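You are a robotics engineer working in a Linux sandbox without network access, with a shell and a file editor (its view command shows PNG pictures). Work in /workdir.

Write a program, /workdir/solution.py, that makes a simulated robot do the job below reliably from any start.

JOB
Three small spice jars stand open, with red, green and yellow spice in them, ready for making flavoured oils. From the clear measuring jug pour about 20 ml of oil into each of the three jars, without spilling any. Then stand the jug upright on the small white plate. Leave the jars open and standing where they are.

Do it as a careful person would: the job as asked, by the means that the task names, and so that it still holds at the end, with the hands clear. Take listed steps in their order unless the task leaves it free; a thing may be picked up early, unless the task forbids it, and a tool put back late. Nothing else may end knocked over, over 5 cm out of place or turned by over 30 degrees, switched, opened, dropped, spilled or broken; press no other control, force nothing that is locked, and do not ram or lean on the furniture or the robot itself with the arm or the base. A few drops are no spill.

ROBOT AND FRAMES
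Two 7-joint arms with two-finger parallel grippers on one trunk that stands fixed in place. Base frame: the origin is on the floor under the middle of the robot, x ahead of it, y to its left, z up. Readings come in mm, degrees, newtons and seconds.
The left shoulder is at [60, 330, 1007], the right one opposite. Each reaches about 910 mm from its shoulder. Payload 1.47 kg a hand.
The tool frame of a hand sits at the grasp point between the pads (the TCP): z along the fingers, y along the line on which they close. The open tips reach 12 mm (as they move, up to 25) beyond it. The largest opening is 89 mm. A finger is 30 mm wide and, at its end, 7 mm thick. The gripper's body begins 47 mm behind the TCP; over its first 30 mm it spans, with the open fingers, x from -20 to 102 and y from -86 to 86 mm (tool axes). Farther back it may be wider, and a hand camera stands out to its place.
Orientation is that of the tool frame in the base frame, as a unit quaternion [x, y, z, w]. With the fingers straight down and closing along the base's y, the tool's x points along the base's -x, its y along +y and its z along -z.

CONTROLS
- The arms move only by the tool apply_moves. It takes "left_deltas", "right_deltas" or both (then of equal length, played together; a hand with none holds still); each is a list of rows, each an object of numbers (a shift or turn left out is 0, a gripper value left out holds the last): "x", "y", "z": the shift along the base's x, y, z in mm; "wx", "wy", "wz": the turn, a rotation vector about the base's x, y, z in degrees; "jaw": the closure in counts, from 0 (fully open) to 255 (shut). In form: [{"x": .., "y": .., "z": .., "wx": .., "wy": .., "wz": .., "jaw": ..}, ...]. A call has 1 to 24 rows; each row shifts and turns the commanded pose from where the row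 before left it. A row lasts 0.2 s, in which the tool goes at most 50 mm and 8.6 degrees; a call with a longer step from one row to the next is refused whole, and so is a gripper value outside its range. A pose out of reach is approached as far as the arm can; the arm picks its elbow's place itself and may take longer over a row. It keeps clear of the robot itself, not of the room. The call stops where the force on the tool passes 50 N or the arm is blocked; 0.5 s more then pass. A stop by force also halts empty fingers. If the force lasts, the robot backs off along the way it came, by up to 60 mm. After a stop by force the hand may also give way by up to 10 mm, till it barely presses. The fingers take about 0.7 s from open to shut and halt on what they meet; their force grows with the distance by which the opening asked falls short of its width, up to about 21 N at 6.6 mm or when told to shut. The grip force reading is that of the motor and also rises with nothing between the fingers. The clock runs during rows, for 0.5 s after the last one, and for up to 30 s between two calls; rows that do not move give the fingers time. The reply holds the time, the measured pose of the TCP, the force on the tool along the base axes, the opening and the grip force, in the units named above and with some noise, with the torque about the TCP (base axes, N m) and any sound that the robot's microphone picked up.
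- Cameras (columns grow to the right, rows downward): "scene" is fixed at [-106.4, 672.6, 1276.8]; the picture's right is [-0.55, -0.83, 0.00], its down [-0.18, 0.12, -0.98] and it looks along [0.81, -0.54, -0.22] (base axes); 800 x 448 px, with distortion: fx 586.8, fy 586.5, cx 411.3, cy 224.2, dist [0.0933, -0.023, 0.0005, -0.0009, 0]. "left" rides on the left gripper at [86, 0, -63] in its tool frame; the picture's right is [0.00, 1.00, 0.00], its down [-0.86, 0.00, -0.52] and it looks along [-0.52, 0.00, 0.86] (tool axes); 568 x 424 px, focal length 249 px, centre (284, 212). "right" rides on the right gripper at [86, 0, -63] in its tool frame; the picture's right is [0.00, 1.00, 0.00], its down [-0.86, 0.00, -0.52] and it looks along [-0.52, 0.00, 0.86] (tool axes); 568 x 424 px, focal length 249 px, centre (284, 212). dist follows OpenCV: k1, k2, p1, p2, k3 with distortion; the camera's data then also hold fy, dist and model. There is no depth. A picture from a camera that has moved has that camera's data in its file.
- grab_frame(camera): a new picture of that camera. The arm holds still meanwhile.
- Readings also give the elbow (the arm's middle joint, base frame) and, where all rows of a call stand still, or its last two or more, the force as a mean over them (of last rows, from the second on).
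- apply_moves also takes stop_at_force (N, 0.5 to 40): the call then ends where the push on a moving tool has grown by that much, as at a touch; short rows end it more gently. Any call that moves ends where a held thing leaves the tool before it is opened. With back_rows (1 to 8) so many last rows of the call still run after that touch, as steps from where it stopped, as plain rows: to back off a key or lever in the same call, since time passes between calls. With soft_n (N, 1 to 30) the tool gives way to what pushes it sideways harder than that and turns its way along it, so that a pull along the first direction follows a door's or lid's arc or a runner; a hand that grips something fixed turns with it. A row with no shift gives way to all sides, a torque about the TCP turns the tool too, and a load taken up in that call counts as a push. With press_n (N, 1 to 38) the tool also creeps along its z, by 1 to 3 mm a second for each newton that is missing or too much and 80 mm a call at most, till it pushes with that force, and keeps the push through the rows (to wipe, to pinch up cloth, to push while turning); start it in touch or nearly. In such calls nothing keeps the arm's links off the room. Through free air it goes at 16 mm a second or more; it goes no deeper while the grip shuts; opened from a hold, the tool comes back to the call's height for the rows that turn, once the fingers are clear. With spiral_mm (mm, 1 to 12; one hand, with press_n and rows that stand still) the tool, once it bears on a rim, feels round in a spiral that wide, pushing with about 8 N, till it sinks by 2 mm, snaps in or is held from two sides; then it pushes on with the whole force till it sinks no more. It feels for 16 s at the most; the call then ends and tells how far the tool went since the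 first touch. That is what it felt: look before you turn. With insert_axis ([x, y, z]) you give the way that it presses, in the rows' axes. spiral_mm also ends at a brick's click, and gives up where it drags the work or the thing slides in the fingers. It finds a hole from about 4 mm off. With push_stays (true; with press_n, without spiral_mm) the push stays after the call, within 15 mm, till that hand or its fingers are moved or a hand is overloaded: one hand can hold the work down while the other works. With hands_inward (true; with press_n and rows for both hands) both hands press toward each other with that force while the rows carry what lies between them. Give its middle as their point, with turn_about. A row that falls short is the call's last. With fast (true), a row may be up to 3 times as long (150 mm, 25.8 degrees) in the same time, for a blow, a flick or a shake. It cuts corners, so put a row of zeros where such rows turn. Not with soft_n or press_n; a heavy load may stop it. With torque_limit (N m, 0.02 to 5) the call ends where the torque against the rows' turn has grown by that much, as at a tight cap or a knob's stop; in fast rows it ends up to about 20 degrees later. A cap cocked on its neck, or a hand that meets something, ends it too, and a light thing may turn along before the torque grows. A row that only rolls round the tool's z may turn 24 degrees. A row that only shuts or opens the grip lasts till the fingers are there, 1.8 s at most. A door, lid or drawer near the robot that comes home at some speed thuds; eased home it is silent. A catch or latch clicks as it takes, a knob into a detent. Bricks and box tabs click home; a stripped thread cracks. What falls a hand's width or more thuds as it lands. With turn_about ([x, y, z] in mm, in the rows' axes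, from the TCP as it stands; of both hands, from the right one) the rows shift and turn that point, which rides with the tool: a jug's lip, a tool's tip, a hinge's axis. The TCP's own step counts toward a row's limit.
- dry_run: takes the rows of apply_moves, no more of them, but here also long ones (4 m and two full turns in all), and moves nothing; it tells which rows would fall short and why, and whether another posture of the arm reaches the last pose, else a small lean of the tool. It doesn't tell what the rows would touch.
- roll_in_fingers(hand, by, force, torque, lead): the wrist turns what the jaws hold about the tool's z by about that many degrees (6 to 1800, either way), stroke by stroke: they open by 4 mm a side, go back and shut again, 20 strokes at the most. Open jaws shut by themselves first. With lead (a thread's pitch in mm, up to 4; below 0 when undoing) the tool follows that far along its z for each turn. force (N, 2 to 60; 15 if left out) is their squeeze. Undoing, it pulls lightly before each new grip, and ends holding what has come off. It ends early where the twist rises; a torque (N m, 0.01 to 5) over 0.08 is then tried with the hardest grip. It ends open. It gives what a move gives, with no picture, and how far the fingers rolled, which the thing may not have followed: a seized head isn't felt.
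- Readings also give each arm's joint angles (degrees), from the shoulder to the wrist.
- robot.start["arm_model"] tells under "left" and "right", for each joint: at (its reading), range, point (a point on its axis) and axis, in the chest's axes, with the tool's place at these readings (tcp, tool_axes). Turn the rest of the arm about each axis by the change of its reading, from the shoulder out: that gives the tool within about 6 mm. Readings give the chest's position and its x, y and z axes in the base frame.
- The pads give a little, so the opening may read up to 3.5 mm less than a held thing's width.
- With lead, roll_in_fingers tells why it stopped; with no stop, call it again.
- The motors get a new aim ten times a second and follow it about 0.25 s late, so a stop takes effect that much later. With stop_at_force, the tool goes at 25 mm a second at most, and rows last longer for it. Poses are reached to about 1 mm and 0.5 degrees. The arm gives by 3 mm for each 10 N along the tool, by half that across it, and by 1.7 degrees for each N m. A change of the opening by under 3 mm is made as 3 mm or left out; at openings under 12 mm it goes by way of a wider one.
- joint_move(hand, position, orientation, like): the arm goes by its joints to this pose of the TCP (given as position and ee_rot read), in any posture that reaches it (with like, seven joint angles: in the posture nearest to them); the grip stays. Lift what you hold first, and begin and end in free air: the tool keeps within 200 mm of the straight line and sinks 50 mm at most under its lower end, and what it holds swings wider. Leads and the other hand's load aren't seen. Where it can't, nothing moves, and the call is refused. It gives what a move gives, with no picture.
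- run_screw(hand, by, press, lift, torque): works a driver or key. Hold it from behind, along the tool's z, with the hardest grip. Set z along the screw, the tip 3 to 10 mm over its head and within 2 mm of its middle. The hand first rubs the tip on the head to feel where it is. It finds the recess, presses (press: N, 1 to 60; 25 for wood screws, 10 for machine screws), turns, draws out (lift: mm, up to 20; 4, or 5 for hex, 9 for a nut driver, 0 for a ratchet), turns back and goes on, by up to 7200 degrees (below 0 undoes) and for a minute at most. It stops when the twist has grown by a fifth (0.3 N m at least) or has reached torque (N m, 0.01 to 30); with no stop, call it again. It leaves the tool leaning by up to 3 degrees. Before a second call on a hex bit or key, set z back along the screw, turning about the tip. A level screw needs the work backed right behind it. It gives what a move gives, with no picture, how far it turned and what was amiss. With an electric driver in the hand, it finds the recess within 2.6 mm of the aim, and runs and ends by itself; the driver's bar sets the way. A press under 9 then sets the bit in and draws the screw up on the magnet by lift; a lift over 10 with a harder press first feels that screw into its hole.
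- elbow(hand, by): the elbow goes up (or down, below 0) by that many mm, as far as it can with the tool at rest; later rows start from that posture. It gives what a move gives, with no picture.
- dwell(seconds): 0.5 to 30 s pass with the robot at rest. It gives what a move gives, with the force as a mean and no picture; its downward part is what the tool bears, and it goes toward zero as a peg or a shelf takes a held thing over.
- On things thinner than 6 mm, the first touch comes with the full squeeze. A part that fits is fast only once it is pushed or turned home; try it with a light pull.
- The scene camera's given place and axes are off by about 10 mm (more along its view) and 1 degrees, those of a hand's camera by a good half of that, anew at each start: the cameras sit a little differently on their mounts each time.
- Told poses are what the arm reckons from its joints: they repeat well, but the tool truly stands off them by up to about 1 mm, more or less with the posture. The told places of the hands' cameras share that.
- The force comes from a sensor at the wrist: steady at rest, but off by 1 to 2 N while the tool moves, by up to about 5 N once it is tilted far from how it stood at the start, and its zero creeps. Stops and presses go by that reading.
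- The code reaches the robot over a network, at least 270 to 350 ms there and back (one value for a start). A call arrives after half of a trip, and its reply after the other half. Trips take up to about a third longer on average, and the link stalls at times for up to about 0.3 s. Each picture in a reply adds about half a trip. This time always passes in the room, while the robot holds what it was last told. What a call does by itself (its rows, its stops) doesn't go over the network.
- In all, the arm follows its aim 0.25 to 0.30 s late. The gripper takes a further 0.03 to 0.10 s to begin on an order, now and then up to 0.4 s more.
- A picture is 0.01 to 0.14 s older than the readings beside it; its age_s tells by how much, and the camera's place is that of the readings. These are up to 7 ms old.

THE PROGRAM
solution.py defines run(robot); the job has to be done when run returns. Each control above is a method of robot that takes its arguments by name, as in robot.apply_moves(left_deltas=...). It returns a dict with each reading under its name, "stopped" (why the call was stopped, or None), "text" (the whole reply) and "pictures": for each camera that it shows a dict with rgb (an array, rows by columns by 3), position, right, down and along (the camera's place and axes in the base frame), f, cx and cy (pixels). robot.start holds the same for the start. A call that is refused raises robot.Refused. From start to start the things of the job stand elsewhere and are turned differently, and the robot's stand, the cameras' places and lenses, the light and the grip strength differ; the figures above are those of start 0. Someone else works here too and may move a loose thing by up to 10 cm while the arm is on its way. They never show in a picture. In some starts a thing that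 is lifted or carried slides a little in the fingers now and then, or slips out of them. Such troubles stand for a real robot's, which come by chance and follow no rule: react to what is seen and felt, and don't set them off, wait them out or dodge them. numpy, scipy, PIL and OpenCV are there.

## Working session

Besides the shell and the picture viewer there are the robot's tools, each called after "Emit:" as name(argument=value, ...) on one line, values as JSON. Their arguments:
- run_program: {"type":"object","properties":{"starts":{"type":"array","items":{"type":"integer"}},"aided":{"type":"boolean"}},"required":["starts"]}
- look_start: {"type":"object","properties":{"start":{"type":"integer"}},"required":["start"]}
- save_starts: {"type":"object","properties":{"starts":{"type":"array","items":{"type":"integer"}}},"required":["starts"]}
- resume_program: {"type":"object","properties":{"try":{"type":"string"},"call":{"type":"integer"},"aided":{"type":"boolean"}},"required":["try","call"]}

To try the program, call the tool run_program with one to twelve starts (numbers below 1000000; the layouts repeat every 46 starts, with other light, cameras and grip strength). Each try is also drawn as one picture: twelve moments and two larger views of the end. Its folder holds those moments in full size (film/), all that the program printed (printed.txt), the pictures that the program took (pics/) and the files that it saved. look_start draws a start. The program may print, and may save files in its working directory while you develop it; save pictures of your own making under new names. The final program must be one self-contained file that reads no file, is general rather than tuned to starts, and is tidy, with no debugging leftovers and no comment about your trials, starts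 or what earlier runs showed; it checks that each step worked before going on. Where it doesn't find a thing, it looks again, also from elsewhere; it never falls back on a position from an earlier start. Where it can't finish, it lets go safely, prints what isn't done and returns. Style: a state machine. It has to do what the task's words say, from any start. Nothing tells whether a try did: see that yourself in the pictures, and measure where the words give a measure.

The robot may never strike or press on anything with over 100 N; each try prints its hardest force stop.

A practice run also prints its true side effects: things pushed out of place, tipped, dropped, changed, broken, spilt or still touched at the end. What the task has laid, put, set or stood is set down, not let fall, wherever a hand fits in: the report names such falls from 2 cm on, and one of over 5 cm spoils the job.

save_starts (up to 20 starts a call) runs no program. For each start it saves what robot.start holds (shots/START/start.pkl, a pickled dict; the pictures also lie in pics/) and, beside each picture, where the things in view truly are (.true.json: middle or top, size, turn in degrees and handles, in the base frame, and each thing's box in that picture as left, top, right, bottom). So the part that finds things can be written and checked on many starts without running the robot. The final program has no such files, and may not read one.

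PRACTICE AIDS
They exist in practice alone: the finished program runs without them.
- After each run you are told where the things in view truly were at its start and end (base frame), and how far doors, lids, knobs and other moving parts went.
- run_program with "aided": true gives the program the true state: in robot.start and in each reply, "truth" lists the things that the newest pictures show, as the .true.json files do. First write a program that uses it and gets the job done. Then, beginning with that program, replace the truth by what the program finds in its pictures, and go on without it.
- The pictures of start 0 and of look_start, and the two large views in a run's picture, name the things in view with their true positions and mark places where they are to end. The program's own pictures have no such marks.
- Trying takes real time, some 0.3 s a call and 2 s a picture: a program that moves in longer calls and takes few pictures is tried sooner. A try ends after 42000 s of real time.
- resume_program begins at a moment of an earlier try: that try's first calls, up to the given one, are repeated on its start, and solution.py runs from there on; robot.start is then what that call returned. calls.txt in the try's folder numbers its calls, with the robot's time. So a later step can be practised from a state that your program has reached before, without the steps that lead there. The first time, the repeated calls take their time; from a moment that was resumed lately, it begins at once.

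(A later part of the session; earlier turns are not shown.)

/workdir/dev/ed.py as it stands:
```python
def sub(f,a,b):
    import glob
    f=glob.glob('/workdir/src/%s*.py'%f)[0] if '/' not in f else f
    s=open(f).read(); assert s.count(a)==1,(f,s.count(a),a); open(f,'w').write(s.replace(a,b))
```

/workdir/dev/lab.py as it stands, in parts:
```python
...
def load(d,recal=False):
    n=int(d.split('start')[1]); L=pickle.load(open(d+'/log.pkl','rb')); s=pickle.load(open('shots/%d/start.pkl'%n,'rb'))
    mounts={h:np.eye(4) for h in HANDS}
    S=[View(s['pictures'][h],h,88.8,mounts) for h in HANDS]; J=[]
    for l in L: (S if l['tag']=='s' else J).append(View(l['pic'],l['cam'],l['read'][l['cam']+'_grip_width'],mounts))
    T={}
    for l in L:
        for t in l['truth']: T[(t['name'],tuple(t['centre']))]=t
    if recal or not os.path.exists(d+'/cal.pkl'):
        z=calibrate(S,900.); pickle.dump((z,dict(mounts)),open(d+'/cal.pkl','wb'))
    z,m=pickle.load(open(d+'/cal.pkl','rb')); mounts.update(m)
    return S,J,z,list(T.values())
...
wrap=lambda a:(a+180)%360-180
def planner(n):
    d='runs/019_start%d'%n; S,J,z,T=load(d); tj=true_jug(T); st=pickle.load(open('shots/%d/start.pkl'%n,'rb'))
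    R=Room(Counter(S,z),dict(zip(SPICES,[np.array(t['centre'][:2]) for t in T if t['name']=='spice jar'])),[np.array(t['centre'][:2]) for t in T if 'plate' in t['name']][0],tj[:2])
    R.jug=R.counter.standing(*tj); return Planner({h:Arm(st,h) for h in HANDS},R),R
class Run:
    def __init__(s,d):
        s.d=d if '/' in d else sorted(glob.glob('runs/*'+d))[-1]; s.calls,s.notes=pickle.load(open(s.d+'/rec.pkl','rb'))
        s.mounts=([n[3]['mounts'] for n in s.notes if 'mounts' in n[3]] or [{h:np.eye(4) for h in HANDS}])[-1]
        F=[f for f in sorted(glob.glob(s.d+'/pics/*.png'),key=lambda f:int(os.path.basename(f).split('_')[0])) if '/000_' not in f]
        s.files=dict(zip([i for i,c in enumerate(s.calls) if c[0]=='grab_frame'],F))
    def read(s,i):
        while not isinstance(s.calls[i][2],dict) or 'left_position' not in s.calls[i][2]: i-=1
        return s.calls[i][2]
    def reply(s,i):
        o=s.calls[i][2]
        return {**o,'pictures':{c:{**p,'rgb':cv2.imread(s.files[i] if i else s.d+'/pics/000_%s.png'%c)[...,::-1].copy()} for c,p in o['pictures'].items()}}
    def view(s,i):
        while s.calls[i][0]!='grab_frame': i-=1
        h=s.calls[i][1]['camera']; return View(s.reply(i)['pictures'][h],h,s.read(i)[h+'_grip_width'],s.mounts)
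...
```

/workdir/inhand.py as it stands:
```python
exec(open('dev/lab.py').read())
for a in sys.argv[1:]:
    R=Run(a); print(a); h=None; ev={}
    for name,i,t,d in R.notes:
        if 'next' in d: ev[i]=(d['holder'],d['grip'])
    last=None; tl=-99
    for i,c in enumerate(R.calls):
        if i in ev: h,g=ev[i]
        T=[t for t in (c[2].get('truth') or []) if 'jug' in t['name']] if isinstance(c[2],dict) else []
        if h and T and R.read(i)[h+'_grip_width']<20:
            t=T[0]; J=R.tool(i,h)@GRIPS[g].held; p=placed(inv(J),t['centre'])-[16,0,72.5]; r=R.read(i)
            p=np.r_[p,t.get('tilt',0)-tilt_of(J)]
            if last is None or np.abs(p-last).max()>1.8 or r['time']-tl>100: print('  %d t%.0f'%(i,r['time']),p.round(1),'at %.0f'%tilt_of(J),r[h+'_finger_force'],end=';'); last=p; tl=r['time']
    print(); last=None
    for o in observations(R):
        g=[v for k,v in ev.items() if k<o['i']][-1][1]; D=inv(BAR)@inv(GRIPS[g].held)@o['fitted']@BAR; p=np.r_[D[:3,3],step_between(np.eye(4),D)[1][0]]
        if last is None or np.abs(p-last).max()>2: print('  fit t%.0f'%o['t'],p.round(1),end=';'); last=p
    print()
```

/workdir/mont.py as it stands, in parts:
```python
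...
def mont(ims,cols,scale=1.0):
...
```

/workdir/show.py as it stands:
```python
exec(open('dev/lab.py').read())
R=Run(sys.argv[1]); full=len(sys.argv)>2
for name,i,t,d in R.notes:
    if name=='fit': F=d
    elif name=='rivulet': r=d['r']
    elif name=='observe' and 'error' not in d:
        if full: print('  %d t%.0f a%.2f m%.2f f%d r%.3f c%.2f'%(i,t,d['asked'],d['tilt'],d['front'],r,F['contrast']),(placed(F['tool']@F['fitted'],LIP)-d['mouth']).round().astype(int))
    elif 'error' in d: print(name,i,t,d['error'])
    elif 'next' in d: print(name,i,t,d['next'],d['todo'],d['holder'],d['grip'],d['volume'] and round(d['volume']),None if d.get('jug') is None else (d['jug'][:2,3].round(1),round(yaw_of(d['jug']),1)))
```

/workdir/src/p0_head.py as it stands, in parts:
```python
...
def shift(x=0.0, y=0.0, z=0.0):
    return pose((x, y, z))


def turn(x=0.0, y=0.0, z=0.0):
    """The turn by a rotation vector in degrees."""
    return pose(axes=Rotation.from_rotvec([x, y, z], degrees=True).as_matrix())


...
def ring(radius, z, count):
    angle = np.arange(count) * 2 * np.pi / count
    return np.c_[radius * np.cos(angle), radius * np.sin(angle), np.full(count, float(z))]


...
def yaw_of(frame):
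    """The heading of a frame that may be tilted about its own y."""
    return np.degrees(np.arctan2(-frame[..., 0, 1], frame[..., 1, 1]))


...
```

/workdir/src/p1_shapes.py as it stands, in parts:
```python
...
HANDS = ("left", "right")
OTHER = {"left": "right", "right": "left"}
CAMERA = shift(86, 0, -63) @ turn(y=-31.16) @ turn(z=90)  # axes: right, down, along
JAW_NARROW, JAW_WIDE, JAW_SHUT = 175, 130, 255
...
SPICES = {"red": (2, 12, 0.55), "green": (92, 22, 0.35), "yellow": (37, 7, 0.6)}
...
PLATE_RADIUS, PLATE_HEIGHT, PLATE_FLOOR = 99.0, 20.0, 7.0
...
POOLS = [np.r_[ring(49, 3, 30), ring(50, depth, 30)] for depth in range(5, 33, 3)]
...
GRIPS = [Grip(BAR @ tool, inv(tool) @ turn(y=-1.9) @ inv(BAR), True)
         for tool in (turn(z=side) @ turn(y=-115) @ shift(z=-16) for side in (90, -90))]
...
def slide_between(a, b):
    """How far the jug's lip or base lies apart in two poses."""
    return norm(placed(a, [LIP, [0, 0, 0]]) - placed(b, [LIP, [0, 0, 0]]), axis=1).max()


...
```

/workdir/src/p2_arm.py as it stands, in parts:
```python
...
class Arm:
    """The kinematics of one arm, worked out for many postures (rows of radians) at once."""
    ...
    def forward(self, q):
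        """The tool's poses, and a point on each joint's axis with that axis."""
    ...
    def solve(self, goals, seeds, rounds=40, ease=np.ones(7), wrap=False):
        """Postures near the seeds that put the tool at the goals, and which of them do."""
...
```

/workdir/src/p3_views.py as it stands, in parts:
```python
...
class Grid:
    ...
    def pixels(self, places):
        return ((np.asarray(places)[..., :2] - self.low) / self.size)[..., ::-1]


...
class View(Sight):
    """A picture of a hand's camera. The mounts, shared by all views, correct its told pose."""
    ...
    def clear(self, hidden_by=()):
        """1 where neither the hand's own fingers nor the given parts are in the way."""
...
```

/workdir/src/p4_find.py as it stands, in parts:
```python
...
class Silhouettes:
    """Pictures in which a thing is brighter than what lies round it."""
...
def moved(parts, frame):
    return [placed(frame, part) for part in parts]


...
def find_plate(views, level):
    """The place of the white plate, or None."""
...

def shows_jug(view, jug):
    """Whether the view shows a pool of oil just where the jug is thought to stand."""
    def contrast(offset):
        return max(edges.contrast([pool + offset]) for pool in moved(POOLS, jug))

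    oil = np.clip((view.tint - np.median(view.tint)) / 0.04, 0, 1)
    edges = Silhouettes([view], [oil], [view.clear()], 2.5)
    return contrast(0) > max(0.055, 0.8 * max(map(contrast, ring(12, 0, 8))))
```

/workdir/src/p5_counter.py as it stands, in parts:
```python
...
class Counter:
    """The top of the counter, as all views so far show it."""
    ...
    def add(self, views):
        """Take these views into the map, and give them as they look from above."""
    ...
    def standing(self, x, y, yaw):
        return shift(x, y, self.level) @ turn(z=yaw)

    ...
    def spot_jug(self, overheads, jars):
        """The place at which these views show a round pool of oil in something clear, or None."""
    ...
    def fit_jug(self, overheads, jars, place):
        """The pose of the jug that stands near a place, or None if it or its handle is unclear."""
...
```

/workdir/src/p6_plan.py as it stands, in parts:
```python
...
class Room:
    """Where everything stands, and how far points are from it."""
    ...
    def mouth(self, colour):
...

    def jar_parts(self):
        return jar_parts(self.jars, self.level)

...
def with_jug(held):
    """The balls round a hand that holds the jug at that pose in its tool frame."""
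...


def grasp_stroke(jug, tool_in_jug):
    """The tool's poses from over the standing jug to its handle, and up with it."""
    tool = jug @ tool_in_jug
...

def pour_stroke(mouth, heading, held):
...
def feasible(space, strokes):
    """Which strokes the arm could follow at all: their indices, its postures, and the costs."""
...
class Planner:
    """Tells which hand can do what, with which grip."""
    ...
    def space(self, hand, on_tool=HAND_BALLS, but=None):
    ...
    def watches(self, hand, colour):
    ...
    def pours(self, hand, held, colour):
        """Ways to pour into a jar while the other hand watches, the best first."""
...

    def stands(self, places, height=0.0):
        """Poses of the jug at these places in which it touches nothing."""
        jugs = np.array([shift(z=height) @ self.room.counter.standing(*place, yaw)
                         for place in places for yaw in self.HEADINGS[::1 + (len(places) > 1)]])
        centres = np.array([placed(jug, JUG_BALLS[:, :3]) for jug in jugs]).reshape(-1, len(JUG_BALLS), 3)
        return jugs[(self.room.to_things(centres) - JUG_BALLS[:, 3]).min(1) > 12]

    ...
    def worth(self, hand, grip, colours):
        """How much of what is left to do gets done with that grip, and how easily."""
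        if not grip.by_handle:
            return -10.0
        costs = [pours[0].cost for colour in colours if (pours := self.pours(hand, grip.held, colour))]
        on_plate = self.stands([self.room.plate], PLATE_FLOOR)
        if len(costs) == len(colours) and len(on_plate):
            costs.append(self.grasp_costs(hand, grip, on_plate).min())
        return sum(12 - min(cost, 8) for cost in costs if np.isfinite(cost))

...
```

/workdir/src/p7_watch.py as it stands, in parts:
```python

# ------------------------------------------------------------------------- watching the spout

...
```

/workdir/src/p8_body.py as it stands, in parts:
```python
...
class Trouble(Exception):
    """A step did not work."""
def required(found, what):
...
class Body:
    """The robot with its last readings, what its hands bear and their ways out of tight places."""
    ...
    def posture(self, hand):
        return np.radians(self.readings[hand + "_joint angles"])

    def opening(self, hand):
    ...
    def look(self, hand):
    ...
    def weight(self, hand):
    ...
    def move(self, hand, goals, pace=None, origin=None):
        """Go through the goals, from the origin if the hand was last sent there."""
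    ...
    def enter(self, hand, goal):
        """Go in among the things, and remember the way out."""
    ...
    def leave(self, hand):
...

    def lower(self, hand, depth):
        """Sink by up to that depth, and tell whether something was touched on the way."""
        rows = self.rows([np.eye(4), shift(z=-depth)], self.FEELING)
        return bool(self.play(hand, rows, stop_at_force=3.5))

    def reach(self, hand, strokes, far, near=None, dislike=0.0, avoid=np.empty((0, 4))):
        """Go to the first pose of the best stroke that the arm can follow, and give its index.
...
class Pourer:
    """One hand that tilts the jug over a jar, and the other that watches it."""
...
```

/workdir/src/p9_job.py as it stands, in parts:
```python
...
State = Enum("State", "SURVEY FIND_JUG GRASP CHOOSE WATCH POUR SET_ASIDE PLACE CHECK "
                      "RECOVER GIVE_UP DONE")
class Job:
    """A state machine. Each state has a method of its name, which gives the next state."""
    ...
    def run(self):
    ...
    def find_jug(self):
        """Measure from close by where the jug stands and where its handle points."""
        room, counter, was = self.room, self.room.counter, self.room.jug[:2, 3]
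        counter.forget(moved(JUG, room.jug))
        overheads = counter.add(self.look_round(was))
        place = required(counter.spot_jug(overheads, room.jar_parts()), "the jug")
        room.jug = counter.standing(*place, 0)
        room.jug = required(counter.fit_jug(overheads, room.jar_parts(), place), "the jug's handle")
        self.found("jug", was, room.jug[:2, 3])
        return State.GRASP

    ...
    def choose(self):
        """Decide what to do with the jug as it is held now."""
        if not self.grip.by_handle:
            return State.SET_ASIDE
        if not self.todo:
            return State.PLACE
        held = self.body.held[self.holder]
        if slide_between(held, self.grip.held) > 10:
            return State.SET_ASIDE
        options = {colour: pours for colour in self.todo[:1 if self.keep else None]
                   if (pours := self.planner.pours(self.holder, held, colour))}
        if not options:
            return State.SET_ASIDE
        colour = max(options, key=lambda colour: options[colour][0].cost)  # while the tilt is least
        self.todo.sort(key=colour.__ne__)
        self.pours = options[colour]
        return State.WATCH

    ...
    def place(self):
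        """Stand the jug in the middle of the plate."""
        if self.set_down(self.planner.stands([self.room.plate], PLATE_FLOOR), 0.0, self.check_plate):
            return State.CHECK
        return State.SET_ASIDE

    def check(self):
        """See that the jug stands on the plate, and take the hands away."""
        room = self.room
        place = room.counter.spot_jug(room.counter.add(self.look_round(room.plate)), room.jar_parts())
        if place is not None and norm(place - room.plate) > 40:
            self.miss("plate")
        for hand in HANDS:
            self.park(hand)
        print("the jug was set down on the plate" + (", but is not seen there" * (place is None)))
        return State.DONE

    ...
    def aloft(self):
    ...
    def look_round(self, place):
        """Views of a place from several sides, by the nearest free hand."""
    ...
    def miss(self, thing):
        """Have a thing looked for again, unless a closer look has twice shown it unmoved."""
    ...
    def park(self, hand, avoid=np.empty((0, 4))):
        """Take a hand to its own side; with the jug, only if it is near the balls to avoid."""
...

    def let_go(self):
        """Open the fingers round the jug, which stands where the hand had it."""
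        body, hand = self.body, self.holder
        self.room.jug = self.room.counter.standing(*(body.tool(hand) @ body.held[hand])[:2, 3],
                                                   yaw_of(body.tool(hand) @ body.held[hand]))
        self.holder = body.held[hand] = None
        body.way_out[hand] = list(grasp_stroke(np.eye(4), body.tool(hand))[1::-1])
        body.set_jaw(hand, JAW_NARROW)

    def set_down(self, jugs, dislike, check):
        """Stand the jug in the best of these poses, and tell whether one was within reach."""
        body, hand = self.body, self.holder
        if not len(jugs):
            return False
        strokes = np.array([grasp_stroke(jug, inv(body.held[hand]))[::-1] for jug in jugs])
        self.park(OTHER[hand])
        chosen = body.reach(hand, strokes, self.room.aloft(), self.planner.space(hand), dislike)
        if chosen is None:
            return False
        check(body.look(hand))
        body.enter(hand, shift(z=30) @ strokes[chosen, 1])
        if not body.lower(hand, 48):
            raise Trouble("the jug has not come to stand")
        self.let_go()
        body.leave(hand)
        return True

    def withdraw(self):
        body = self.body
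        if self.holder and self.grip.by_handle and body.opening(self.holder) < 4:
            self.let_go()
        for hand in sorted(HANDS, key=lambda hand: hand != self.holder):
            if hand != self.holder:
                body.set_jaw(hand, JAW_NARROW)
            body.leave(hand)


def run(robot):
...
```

```bash
cd /workdir
for n in 8 31 0; do python3 show.py 032_start$n | cut -c1-150 | awk '!/^recover/' | uniq -f3 | head -24; done; cat > t32.py <<'E'
exec(open('dev/lab.py').read())
R=Run('032_start34'); w0=R.calls[0][2]['wall']
print([(n[0],round(n[2]),round(R.read(n[1])['wall']-w0)) for n in R.notes if 'next' in n[3]])
E
python3 t32.py;  python3 inhand.py 032_start8
```

```text
survey 28 57.2 FIND_JUG ['red', 'green', 'yellow'] None None None (array([386.,  38.]), np.float64(-0.0))
find_jug 36 75.7 GRASP ['red', 'green', 'yellow'] None None None (array([386. ,  37.3]), np.float64(-90.1))
grasp 47 103.9 CHOOSE ['red', 'green', 'yellow'] right 1 None None
choose 47 103.9 WATCH ['yellow', 'red', 'green'] right 1 None None
watch 54 122.4 POUR ['yellow', 'red', 'green'] right 1 None None
pour 60 138.5 CHOOSE ['red', 'green'] right 1 110 None
choose 60 138.5 WATCH ['green', 'red'] right 1 110 None
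watch 65 148.4 POUR ['green', 'red'] right 1 110 None
pour 71 163.9 CHOOSE ['red'] right 1 90 None
choose 71 163.9 WATCH ['red'] right 1 90 None
watch 77 178.3 POUR ['red'] right 1 90 None
pour 82 188.7 CHOOSE [] right 1 70 None
choose 82 188.7 PLACE [] right 1 70 None
place 89 211.7 CHECK [] None 1 70 (array([696. , 255.6]), np.float64(-90.1))
check 98 None Trouble('the plate is not where it was')
find_jug 116 None Trouble("the jug's handle was not found")
find_jug 137 None Trouble('the jug was not found')
find_jug 147 None Trouble("the jug's handle was not found")
find_jug 168 None Trouble('the jug was not found')
find_jug 188 None Trouble("the jug's handle was not found")
find_jug 210 None Trouble('the jug was not found')
find_jug 230 None Trouble("the jug's handle was not found")
give_up 233 435.3 DONE [] None 1 70 (array([ 560., -316.]), np.float64(-0.0))
survey 28 53.2 FIND_JUG ['red', 'green', 'yellow'] None None None (array([512.,   2.]), np.float64(-0.0))
find_jug 36 74.3 GRASP ['red', 'green', 'yellow'] None None None (array([511.8,   1.9]), np.float64(-5.8))
grasp 47 101.2 CHOOSE ['red', 'green', 'yellow'] right 1 None None
choose 47 101.2 WATCH ['yellow', 'red', 'green'] right 1 None None
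watch 48 106.5 Trouble('the left hand cannot get a view of the yellow jar')
choose 49 108.4 WATCH ['yellow', 'red', 'green'] right 1 None None
watch 49 108.4 Trouble('the left hand cannot get a view of the yellow jar')
choose 50 109.7 WATCH ['yellow', 'red', 'green'] right 1 None None
watch 50 109.7 Trouble('the left hand cannot get a view of the yellow jar')
choose 51 110.9 WATCH ['yellow', 'red', 'green'] right 1 None None
watch 51 110.9 Trouble('the left hand cannot get a view of the yellow jar')
choose 52 112.2 WATCH ['yellow', 'red', 'green'] right 1 None None
watch 52 112.2 Trouble('the left hand cannot get a view of the yellow jar')
choose 53 113.5 WATCH ['yellow', 'red', 'green'] right 1 None None
watch 53 113.5 Trouble('the left hand cannot get a view of the yellow jar')
choose 54 114.8 WATCH ['yellow', 'red', 'green'] right 1 None None
watch 54 114.8 Trouble('the left hand cannot get a view of the yellow jar')
choose 55 116.0 WATCH ['yellow', 'red', 'green'] right 1 None None
watch 55 116.0 Trouble('the left hand cannot get a view of the yellow jar')
choose 56 117.3 WATCH ['yellow', 'red', 'green'] right 1 None None
watch 56 117.3 Trouble('the left hand cannot get a view of the yellow jar')
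choose 57 118.6 WATCH ['yellow', 'red', 'green'] right 1 None None
watch 57 118.6 Trouble('the left hand cannot get a view of the yellow jar')
choose 58 119.8 WATCH ['yellow', 'red', 'green'] right 1 None None
survey 28 55.2 FIND_JUG ['red', 'green', 'yellow'] None None None (array([488., 302.]), np.float64(-0.0))
find_jug 36 71.3 GRASP ['red', 'green', 'yellow'] None None None (array([482., 297.]), np.float64(-50.9))
grasp 48 98.8 CHOOSE ['red', 'green', 'yellow'] right 1 None None
choose 48 98.8 WATCH ['yellow', 'red', 'green'] right 1 None None
watch 55 117.5 POUR ['yellow', 'red', 'green'] right 1 None None
pour 60 126.1 CHOOSE ['red', 'green'] right 1 110 None
choose 60 126.1 WATCH ['red', 'green'] right 1 110 None
watch 65 133.8 POUR ['red', 'green'] right 1 110 None
pour 70 145.7 CHOOSE ['green'] right 1 90 None
choose 70 145.7 WATCH ['green'] right 1 90 None
watch 76 156.8 POUR ['green'] right 1 90 None
pour 81 166.3 CHOOSE [] right 1 70 None
choose 81 166.3 PLACE [] right 1 70 None
place 82 169.7 SET_ASIDE [] right 1 70 None
set_aside 89 194.4 FIND_JUG [] None 1 70 (array([500.3, 320.8]), np.float64(-60.0))
find_jug 98 209.7 GRASP [] None 1 70 (array([497.4, 321.6]), np.float64(-63.4))
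grasp 108 229.0 CHOOSE [] left 1 70 None
choose 108 229.0 PLACE [] left 1 70 None
place 114 247.9 CHECK [] None 1 70 (array([818. , 334.5]), np.float64(-75.0))
check 122 None Trouble('the plate is not where it was')
find_jug 140 283.1 GRASP [] None 1 70 (array([818. , 287.7]), np.float64(-95.9))
grasp 150 304.9 CHOOSE [] left 1 70 None
choose 150 304.9 PLACE [] left 1 70 None
place 155 322.1 Trouble('the jug has not come to stand')
[('survey', 58, 102), ('find_jug', 76, 140), ('grasp', 99, 182), ('choose', 99, 182), ('watch', 108, 202), ('pour', 118, 227), ('choose', 118, 227), ('watch', 125, 245), ('pour', 135, 270), ('choose', 135, 270), ('watch', 143, 286), ('pour', 152, 309), ('choose', 152, 309), ('place', 179, 368), ('check', 193, 390)]
032_start8
  47 t104 [-0.3 -0.5 -0.7  0.5] at 2 28.4;  78 t184 [ 0.6 -3.9 -4.4  1.5] at 1 27.8;  84 t199 [ -0.8  -6.1 -11.    3.9] at 0 28.0;  86 t202 [ -0.9  -4.8 -10.9   5.9] at 0 27.5;
```

View /workdir/runs/032_start8/film.png

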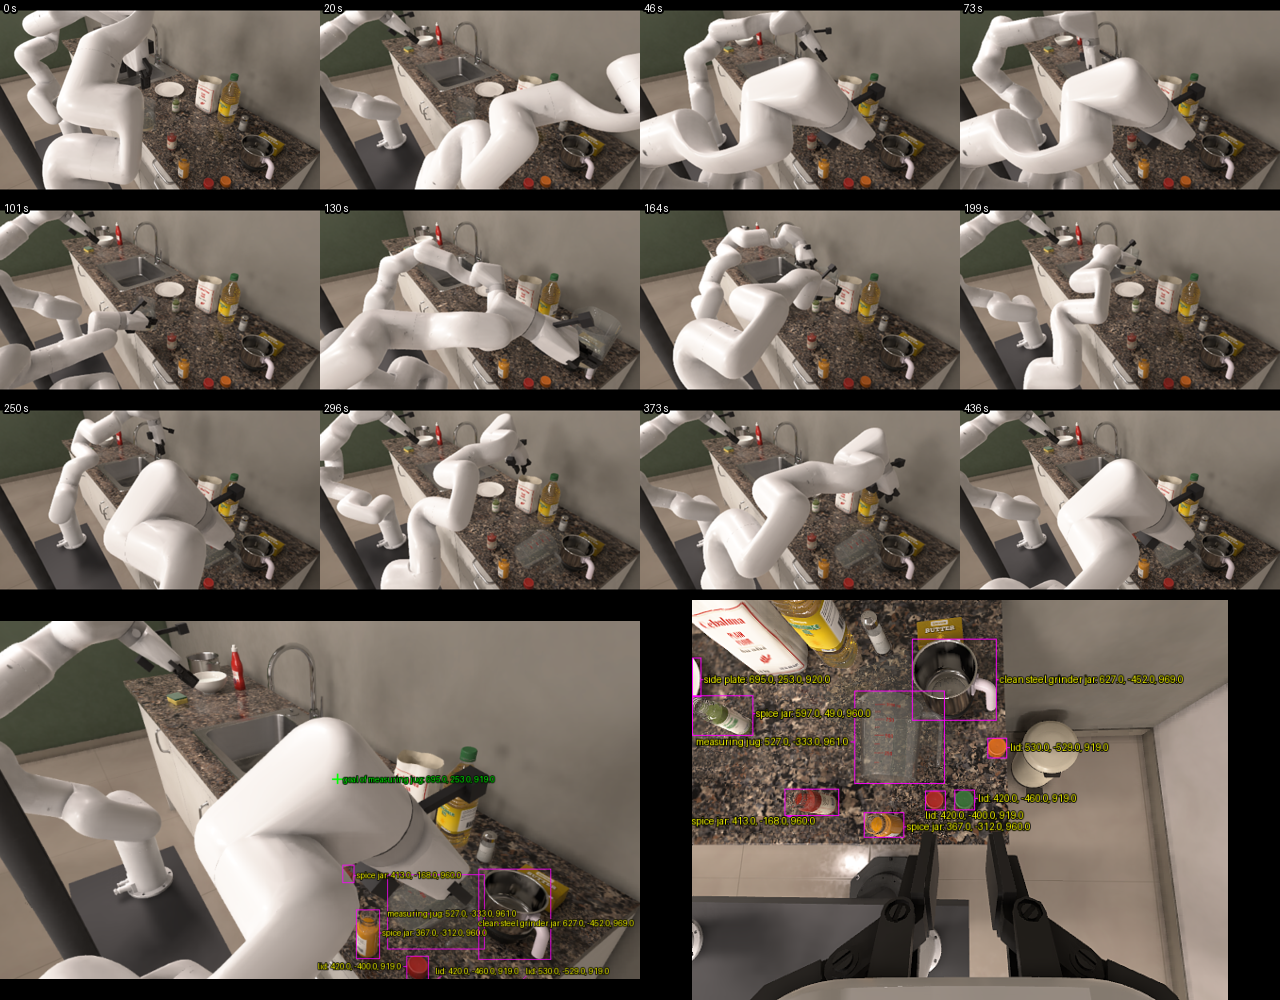

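```bash
cd /workdir && cat > calls.py <<'E'
exec(open('dev/lab.py').read())
a,lo,hi=sys.argv[1],int(sys.argv[2]),int(sys.argv[3]); R=Run(a); h=sys.argv[4]
for i in range(lo,hi+1):
    n,k,r=R.calls[i]
    if n=='grab_frame': print(i,'pic',k['camera'],[(t['centre'],t.get('tilt'),t['yaw']) for t in r.get('truth') or [] if 'jug' in t['name']]); continue
    print(i,r['time'],n[:5],{q[0]:len(v) for q,v in k.items() if 'deltas' in q},r[h+'_position'],r[h+'_force'],r[h+'_grip_width'],r['stopped'],[(t['centre'],t.get('tilt'),t['yaw']) for t in r.get('truth') or [] if 'jug' in t['name']])
E
python3 calls.py 032_start8 84 99 right; python3 calls.py 032_start0 151 157 left; python3 inhand.py 032_start{0,5,16,28,32,45,4,3} | cut -c1-420
```

```text
84 198.9 apply {'r': 24} [680.4, 157.5, 1162.1] [-1.3, 0.3, -3.1] 10.0 None [([689.0, 239.0, 1129.0], 4, -88.0)]
85 pic right [([689.0, 239.0, 1129.0], 4, -88.0)]
86 202.4 apply {'r': 10} [681.0, 158.4, 1042.2] [-1.5, 0.5, -3.2] 10.0 None [([691.0, 240.0, 1009.0], 6, -89.0)]
87 206.8 apply {'r': 24} [681.0, 158.4, 1025.8] [-1.1, 0.3, -1.1] 10.0 stopped in row 18 (right hand): the force on the tool changed by as much as was asked; the commanded pose now lies on the row's line, as far along as the tool got [([691.0, 240.0, 993.0], 6, -89.0)]
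88 208.0 apply {'r': 1} [680.8, 158.5, 1025.7] [-1.7, 0.5, -0.3] 27.5 None [([690.0, 245.0, 989.0], 0, -89.0)]
89 211.7 apply {'r': 14} [626.7, 156.9, 1150.3] [-1.4, 0.5, -2.9] 28.5 None [([640.0, 219.0, 1086.0], 24, -98.0)]
90 216.3 apply {'r': 18} [323.9, -472.4, 1276.8] [-0.4, 0.5, -0.6] 27.2 None [([527.0, -333.0, 961.0], 86, -91.0)]
91 219.3 apply {'l': 9} [323.9, -472.2, 1276.8] [-0.6, 0.5, -0.2] 27.2 None [([527.0, -333.0, 961.0], 86, -91.0)]
92 pic left [([527.0, -333.0, 961.0], 86, -91.0)]
93 221.8 apply {'l': 4} [324.0, -472.0, 1276.8] [-0.5, 0.5, -0.3] 27.2 None [([527.0, -333.0, 961.0], 86, -91.0)]
94 pic left [([527.0, -333.0, 961.0], 86, -91.0)]
95 224.7 apply {'l': 3} [324.0, -472.3, 1276.8] [-1.1, 0.2, -0.4] 27.2 None [([527.0, -333.0, 961.0], 86, -91.0)]
96 pic left [([527.0, -333.0, 961.0], 86, -91.0)]
97 227.0 apply {'l': 3} [323.8, -472.7, 1276.7] [-1.0, 0.2, -0.3] 27.2 None [([527.0, -333.0, 961.0], 86, -91.0)]
98 pic left [([527.0, -333.0, 961.0], 86, -91.0)]
99 228.9 apply {'l': 1} [324.0, -472.2, 1276.8] [-0.9, 0.4, -0.1] 27.2 None [([527.0, -333.0, 961.0], 86, -91.0)]
151 307.6 apply {'l': 8} [852.6, 242.3, 1161.4] [-0.3, -0.7, -3.1] 9.7 None [([818.0, 314.0, 1168.0], 2, -63.0)]
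152 pic left [([818.0, 314.0, 1168.0], 2, -63.0)]
153 312.0 apply {'l': 11} [852.9, 243.2, 1042.7] [-0.4, -0.9, -3.6] 9.7 None [([819.0, 316.0, 1050.0], 1, -64.0)]
154 317.7 apply {'l': 24} [853.7, 243.5, 1013.1] [-0.6, -1.0, -2.7] 9.7 None [([820.0, 316.0, 1021.0], 1, -64.0)]
155 322.1 apply {'l': 17} [853.5, 243.3, 992.5] [-0.8, -0.7, -3.1] 9.7 None [([819.0, 316.0, 1000.0], 1, -64.0)]
156 326.0 apply {'l': 15} [851.9, 241.5, 1161.0] [-0.2, -0.8, -3.8] 9.7 None [([817.0, 313.0, 1168.0], 2, -63.0)]
157 327.3 apply {'r': 1} [851.2, 241.8, 1162.6] [-0.7, -0.5, -3.7] 9.7 None [([817.0, 314.0, 1169.0], 2, -63.0)]
032_start0
  48 t99 [ 0.2 -0.6 -1.1  0.3] at 2 20.7;  58 t123 [-0.3 -3.6 -3.3  0.5] at 5 20.5;  66 t140 [ 0.  -3.3 -1.5  0.7] at 0 21.0;  83 t178 [-0.1 -4.  -9.8  6.8] at 0 20.8;  108 t229 [-0.6 -4.6 -4.4  1. ] at 2 20.5;  111 t237 [-0.1 -8.3 -6.7  2.9] at 0 20.9;  150 t305 [ 1.1 -8.2 29.7  0.5] at 2 21.1;  160 t332 [ 0.6 -8.4 25.   2.9] at 0 21.1;  170 t366 [ 0.7 -7.1 21.2  4.6] at 0 21.2;  176 t381 [ 0.6 -6.7 15.8  5.7] at 0 

032_start5
  46 t88 [-2.  -2.2 -6.7  1.7] at 0 27.8;  71 t143 [ 0.4 -0.3 -0.7 -0. ] at 2 27.7;  77 t157 [ 0.4 -4.9 -5.8  2.4] at 1 27.8;  82 t168 [-0.2 -7.8 -8.1  1.9] at 0 28.2;  109 t218 [-0.4 -9.1 -6.5  3.7] at 0 27.9;

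032_start16
  46 t92 [-1.9 -1.8 -4.9  0.9] at 0 27.4;  76 t159 [ 0.6 -7.7 -8.6  0.5] at 0 27.4;

032_start28
  47 t101 [-0.3 -0.9  0.3  0.4] at 2 24.3;  132 t279 [ 0.7 -0.9 -0.5  0.3] at 2 24.0;

032_start32
  46 t98 [-0.3 -1.2 -2.1  0.1] at 2 27.6;  52 t114 [ 0.1 -3.5 -4.2  1.7] at 0 27.8;  58 t129 [ -0.2  -5.3 -11.2   0.7] at 0 27.6;  140 t276 [ 0.8 -1.2  4.9  0.6] at 1 28.0;

032_start45
  72 t148 [-0.7 -0.9  0.8  0.2] at 2 27.7;  91 t192 [ 1.7 -0.6  1.3  0.7] at 0 28.1;  92 t194 [-0.2 -0.2  1.1  1.1] at 5 28.4;  159 t310 [-0.6 -0.6  7.8  0.4] at 2 27.4;

032_start4
  46 t99 [-0.2  0.7  0.6  0.3] at 2 28.2;  52 t115 [ 2.1 -0.4 -0.1  0.7] at 0 28.1;  64 t138 [ 3.3 -0.4  1.9  0.5] at 1 27.6;  81 t179 [-0.1 -0.8 -0.7  0.8] at 0 27.5;  138 t277 [-0.1 -1.   5.8  0.3] at 2 27.9;

032_start3
  46 t98 [0.8 0.9 0.6 0.5] at 2 26.0;  135 t261 [ 0.9 -0.9  6.9  0.4] at 2 26.4;
```

```bash
cd /workdir
python3 - <<'E'
exec(open('dev/ed.py').read())
sub('p4','''def shows_jug(view, jug):
    """Whether the view shows a pool of oil just where the jug is thought to stand."""
    def contrast(offset):
        return max(edges.contrast([pool + offset]) for pool in moved(POOLS, jug))

    oil = np.clip((view.tint - np.median(view.tint)) / 0.04, 0, 1)
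    edges = Silhouettes([view], [oil], [view.clear()], 2.5)
    return contrast(0) > max(0.055, 0.8 * max(map(contrast, ring(12, 0, 8))))
''','''def pool_contrasts(view, jug):
    """How clearly the view shows a pool of oil in the standing jug, and one a little beside it."""
    def contrast(offset):
        return max(edges.contrast([pool + offset]) for pool in moved(POOLS, jug))

    oil = np.clip((view.tint - np.median(view.tint)) / 0.04, 0, 1)
    edges = Silhouettes([view], [oil], [view.clear()], 2.5)
    return contrast(0), max(map(contrast, ring(12, 0, 8)))


def shows_jug(view, jug):
    there, beside = pool_contrasts(view, jug)
    return there > max(0.055, 0.8 * beside)
''')
sub('p9','''        room = self.room
        place = room.counter.spot_jug(room.counter.add(self.look_round(room.plate)), room.jar_parts())
        if place is not None and norm(place - room.plate) > 40:
            self.miss("plate")
        for hand in HANDS:
            self.park(hand)
        print("the jug was set down on the plate" + (", but is not seen there" * (place is None)))
''','''        room, views = self.room, self.look_round(self.room.plate)
        plate = find_plate(views, room.level)
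        if plate is not None and norm(plate - room.jug[:2, 3]) > 35:
            self.miss("plate")
        if np.median([max(pool_contrasts(view, room.jug)) for view in views]) < 0.1:
            self.miss("jug")
        for hand in HANDS:
            self.park(hand)
        print("the jug stands on the plate")
''')
sub('p6','''    def jar_parts(self):''','''    def standing(self, jug):
        """The pose in which the jug stands, on the counter or on the plate, under the pose given."""
        floor = PLATE_FLOOR * (norm(jug[:2, 3] - self.plate) < 40)
        return shift(z=floor) @ self.counter.standing(*jug[:2, 3], yaw_of(jug))

    def jar_parts(self):''')
sub('p6','''    def stands(self, places, height=0.0):''','''    def stands(self, places):''')
sub('p6','shift(z=height) @ self.room.counter.standing(*place, yaw)','self.room.standing(shift(*place) @ turn(z=yaw))')
sub('p6','self.stands([self.room.plate], PLATE_FLOOR)','self.stands([self.room.plate])')
sub('p9','self.planner.stands([self.room.plate], PLATE_FLOOR)','self.planner.stands([self.room.plate])')
sub('p9','''        room.jug = required(counter.fit_jug(overheads, room.jar_parts(), place), "the jug's handle")
''','''        fitted = counter.fit_jug(overheads, room.jar_parts(), place)
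        room.jug = room.standing(required(fitted, "the jug's handle"))
''')
sub('p9','slide_between(held, self.grip.held) > 10','slide_between(held, self.grip.held) > 15')
s=open('src/p9_job.py').read(); a=s.index('    def let_go('); b=s.index('    def withdraw(')
s=s[:a]+'''    def let_go(self):
        """Open the fingers round the jug, which stands where the hand had it.

        The way out begins at the height of the grasp: if the jug has slid down since, the top of
        its handle lies on the finger.
        """
        body, hand, tool = self.body, self.holder, self.body.tool(self.holder)
        self.room.jug = self.room.standing(tool @ body.held[hand])
        tool[2, 3] = min(tool[2, 3], (self.room.jug @ self.grip.tool)[2, 3])
        self.holder = body.held[hand] = None
        body.way_out[hand] = list(grasp_stroke(np.eye(4), tool)[2::-1])
        body.set_jaw(hand, JAW_NARROW)

    def set_down(self, jugs, dislike, check):
        """Stand the jug in the best of these poses, and tell whether one was within reach."""
        body, hand = self.body, self.holder
        if not len(jugs):
            return False
        strokes = np.array([grasp_stroke(jug, inv(body.held[hand]))[::-1] for jug in jugs])
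        self.park(OTHER[hand])
        chosen = body.reach(hand, strokes, self.room.aloft(), self.planner.space(hand), dislike)
        if chosen is None:
            return False
        check(body.look(hand))
        body.enter(hand, shift(z=34) @ strokes[chosen, 1])
        if not body.lower(hand, 60):
            raise Trouble("the jug has not come to stand")
        self.let_go()
        body.slip_out(hand)
        return True

'''+s[b:]
s=s.replace('''        if self.holder and self.grip.by_handle and body.opening(self.holder) < 4:
            self.let_go()
''','''        if self.holder and self.grip.by_handle and body.opening(self.holder) < 4:
            print("the jug has slipped out of the fingers")
            self.room.jug = self.room.standing(body.tool(self.holder) @ body.held[self.holder])
            body.held[self.holder] = self.holder = None
''').replace('body.held[self.holder] = self.holder = None','body.held, self.holder = dict.fromkeys(HANDS), None')
open('src/p9_job.py','w').write(s)
sub('p8','''    def lower(self''','''    def slip_out(self, hand):
        """Leave the jug. If it comes along on a finger, put it back and leave lower down."""
        goals = np.array(self.way_out[hand])
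        self.move(hand, goals[:1], self.SLOW)
        empty = self.weight(hand)
        self.leave(hand)
        if self.weight(hand) - empty > 1.3:
            self.move(hand, [*goals[::-1], *shift(z=-10) @ goals], self.SLOW)

    def lower(self''')
E
cat > mock.py <<'E'
exec(open('dev/lab.py').read())
def room_of(n):
    f='v/room%d.pkl'%n
    if not os.path.exists(f):
        R=Run([d for d in sorted(glob.glob('runs/*_start%d'%n)) if os.path.exists(d+'/rec.pkl')][-1]); S=[q for q in R.notes if q[0]=='survey' and 'next' in q[3]][0]; d=S[3]
        C=Counter([R.view(k) for k in R.files if k<=S[1]][-11:]+[View(R.reply(0)['pictures'][h],h,88.8,R.mounts) for h in HANDS],d['level']); r=Room(C,d['jars'],d['plate'],d['jug'][:2,3]); r.jug=[q for q in R.notes if q[0]=='find_jug' and 'next' in q[3]][0][3]['jug']; C.overheads=[]
        pickle.dump((r,{**R.calls[0][2],**R.read(S[1])}),open(f,'wb'))
    return pickle.load(open(f,'rb'))
class Fake:
    class Refused(Exception): pass
    def __init__(s,st): s.start=st; s.r=dict(st,stopped=None); s.arms={h:Arm(st,h) for h in HANDS}; s.rows=0; s.carry=0
    def apply_moves(s,**k):
        h='left' if 'left_deltas' in k else 'right'; A=s.arms[h]; q=np.radians([s.r[h+'_joint angles']]); T=A.forward(q)[0][0]
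        for w in k[h+'_deltas']:
            g=lambda a:w.get(a,0); p=T[:3,3]+[g('x'),g('y'),g('z')]; T=turn(g('wx'),g('wy'),g('wz'))@T; T[:3,3]=p; q=A.solve(T[None],q,10)[0]; s.rows+=1; s.carry+=s.job.holder==h
        T=A.forward(q)[0][0]; s.r={**s.r,h+'_joint angles':np.degrees(q[0]),h+'_position':T[:3,3],h+'_ee_rot':Rotation.from_matrix(T[:3,:3]).as_quat()}; return s.r
def set_jaw(b,h,j): b.robot.r[h+'_grip_width']=10 if j==255 else 28; b.readings=b.robot.r
def lower(b,h,d): b.play(h,[dict(z=-34)]); return True
Body.set_jaw=set_jaw; Body.lower=lower; Body.view=Body.look=lambda *a:0; Body.wait=lambda *a:0; Body.weight=lambda b,h:3*(b.opening(h)<20)
shows_jug=lambda *a:True; Job.check_jars=Job.check_plate=lambda *a:0; Job.check_jar=lambda j,v,c,t:j.room.jars[c]
def find_jug(j): j.look_round(j.room.jug[:2,3]); return State.GRASP
def check(j): j.look_round(j.room.plate); j.ok=True; return State.DONE
Job.survey=lambda j:State.FIND_JUG; Job.find_jug=find_jug; Job.check=check
Pourer.observe=lambda p:setattr(p,'has_run',True); Pourer.find_volume=lambda p:100.
def play(n,seed=0):
    room,st=room_of(n); F=Fake(st); j=F.job=Job(F); j.room=room; j.planner=Planner(j.body.arms,room); j.ok=False; j.body.rng=np.random.default_rng(seed); log=[]; t=time.time()
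    globals()['print']=lambda *a:log.append('!'+' '.join(a)[:24]) if 'poured' not in a[0] else 0
    for name in ('grasp','pour','set_aside'):
        def f(name=name):
            w=j.watching if hasattr(j,'watching') else ''; c=j.todo[:1]; r=getattr(Job,name)(j)
            log.append({'grasp':lambda:j.holder[0].upper()+str([g is j.grip for g in GRIPS].index(True)),'pour':lambda:c[0][0]+'(%d,%d)'%(abs(wrap(j.bearing-Pourer.last.heading-180)),norm((Pourer.last.eye)-Pourer.last.mouth)),'set_aside':lambda:'_'}[name]()); return r
        setattr(j,name,f)
    j.run(); del globals()['print']; print(n,'OK ' if j.ok else 'BAD',' '.join(l for k,l in enumerate(log) if l!=log[k-1] or not k)[:200],'| carry',F.carry,'cpu',round(time.time()-t),flush=True); return j
_i=Pourer.__init__
def init(p,*a): _i(p,*a); Pourer.last=p; p.eye=(p.body.tool(OTHER[p.hand])@CAMERA)[:3,3]
Pourer.__init__=init
if __name__=='__main__' and sys.argv[0].endswith('mock.py'):
    for n in sys.argv[1:]: play(int(n),int(os.environ.get('SEED',0)))
E
export OMP_NUM_THREADS=1 OPENBLAS_NUM_THREADS=1; (python3 mock.py 5 8 16 28 31 32 7 1 11 & python3 mock.py 45 0 4 34 2 3 13 23 44; wait) 2>&1 | tail -30
```

```text
45 OK  L0 y(30,205) g(0,204) r(30,204) | carry 443 cpu 5
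5 BAD L4 _ R1 r(45,205) y(30,204) !SET_ASIDE: there is no p !not done: oil for the gr | carry 361 cpu 11
0 OK  R1 y(0,205) r(0,205) g(15,205) _ L1 | carry 509 cpu 6
4 OK  L0 y(0,205) g(15,205) r(30,204) | carry 443 cpu 5
8 OK  R1 y(30,204) g(30,204) r(0,205) | carry 456 cpu 6
34 OK  L0 g(15,205) r(15,204) y(15,204) | carry 399 cpu 4
16 OK  L4 _ L0 g(30,205) y(15,204) r(0,205) | carry 468 cpu 8
2 OK  L4 _ L1 g(75,204) y(60,204) r(30,204) | carry 477 cpu 7
3 OK  L0 y(15,204) r(15,205) g(0,204) | carry 469 cpu 4
13 OK  L0 g(15,205) r(0,204) y(0,204) | carry 429 cpu 4
23 OK  L0 g(15,204) r(15,204) y(15,205) | carry 427 cpu 5
28 BAD R1 !POUR: the jug cannot be  !not done: oil for the re | carry 110 cpu 20
44 OK  L0 r(15,204) g(15,205) y(15,205) | carry 397 cpu 4
31 BAD R1 !WATCH: the left hand can !not done: oil for the ye | carry 75 cpu 5
32 OK  L0 g(15,205) r(15,205) y(0,205) | carry 421 cpu 3
7 OK  L0 y(30,280) g(0,204) r(15,204) | carry 426 cpu 4
1 OK  L0 y(15,205) r(0,204) g(15,205) | carry 447 cpu 4
11 OK  L1 g(15,204) r(45,204) _ L0 y(15,205) | carry 503 cpu 6
```

```bash
cd /workdir && export OMP_NUM_THREADS=1 OPENBLAS_NUM_THREADS=1; cat > t33.py <<'E'
exec(open('mock.py').read()); ims=[]
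for n in map(int,sys.argv[1:]):
    room,st=room_of(n); P=Planner({h:Arm(st,h) for h in HANDS},room); print(n,'wall',room.wall,'plate',room.plate.round())
    for c in SPICES:
        print(' ',c,room.jars[c].round(),'watch',{h[0]:len(set(P.WATCHES[P.watches(h,c)[0],0])) for h in HANDS},end=' ')
        for h in HANDS:
            for g in (0,1):
                held=GRIPS[g].held; k,_,co=feasible(P.space(h,with_jug(held),c),np.array([pour_stroke(room.mouth(c),a,held) for a in P.HEADINGS]))
                print(h[0]+str(g),len(set(k)),sorted(set(int(a) for a in P.HEADINGS[k])) if len(set(k))<6 else '','>',len(P.pours(h,held,c)),end=' | ')
        print()
    im=cv2.cvtColor(cv2.resize(np.uint8(np.clip(room.heights*.8,0,255)),None,fx=4,fy=4,interpolation=0),8)
    for c,col in zip(SPICES,((0,0,255),(0,255,0),(0,255,255))): cv2.circle(im,tuple((room.grid.pixels(room.jars[c])*4+2).astype(int)),9,col,-1)
    cv2.circle(im,tuple((room.grid.pixels(room.plate)*4+2).astype(int)),40,(255,200,0)); ims.append(im[::-1,::-1])
cv2.imwrite('v/a.png',mont(ims,3))
E
python3 t33.py 5 28 31
```

```text
5 wall 948.0 plate [814. 385.]
  red [389. 318.] watch {'l': 24, 'r': 13} l0 12  > 23 | l1 11  > 10 | r0 5 [150, 165, 180, 195, 210] > 2 | r1 7  > 9 | 
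  green [754.  93.] watch {'l': 13, 'r': 11} l0 0 [] > 0 | l1 3 [225, 240, 255] > 0 | r0 1 [135] > 0 | r1 0 [] > 0 | 
  yellow [630.  89.] watch {'l': 16, 'r': 14} l0 5 [90, 105, 120, 135, 150] > 8 | l1 6  > 11 | r0 5 [120, 135, 150, 165, 180] > 4 | r1 6  > 14 | 
28 wall 1048.0 plate [908. 209.]
  red [ 840. -101.] watch {'l': 9, 'r': 11} l0 1 [75] > 1 | l1 0 [] > 0 | r0 4 [105, 120, 135, 150] > 0 | r1 3 [255, 270, 285] > 7 | 
  green [513. -90.] watch {'l': 16, 'r': 19} l0 6  > 11 | l1 7  > 17 | r0 9  > 23 | r1 10  > 17 | 
  yellow [ 598. -359.] watch {'l': 10, 'r': 18} l0 2 [45, 60] > 6 | l1 2 [195, 210] > 4 | r0 9  > 5 | r1 9  > 13 | 
31 wall 1000.0 plate [895.  78.]
  red [ 448. -189.] watch {'l': 15, 'r': 22} l0 5 [30, 60, 75, 90, 105] > 9 | l1 5 [150, 165, 180, 195, 225] > 14 | r0 11  > 18 | r1 12  > 25 | 
  green [ 658. -231.] watch {'l': 11, 'r': 16} l0 3 [45, 60, 75] > 8 | l1 3 [195, 210, 225] > 3 | r0 5 [105, 120, 135, 150, 165] > 2 | r1 6  > 9 | 
  yellow [ 762. -319.] watch {'l': 7, 'r': 13} l0 0 [] > 0 | l1 0 [] > 0 | r0 2 [75, 90] > 0 | r1 3 [210, 225, 240] > 3 | 
```

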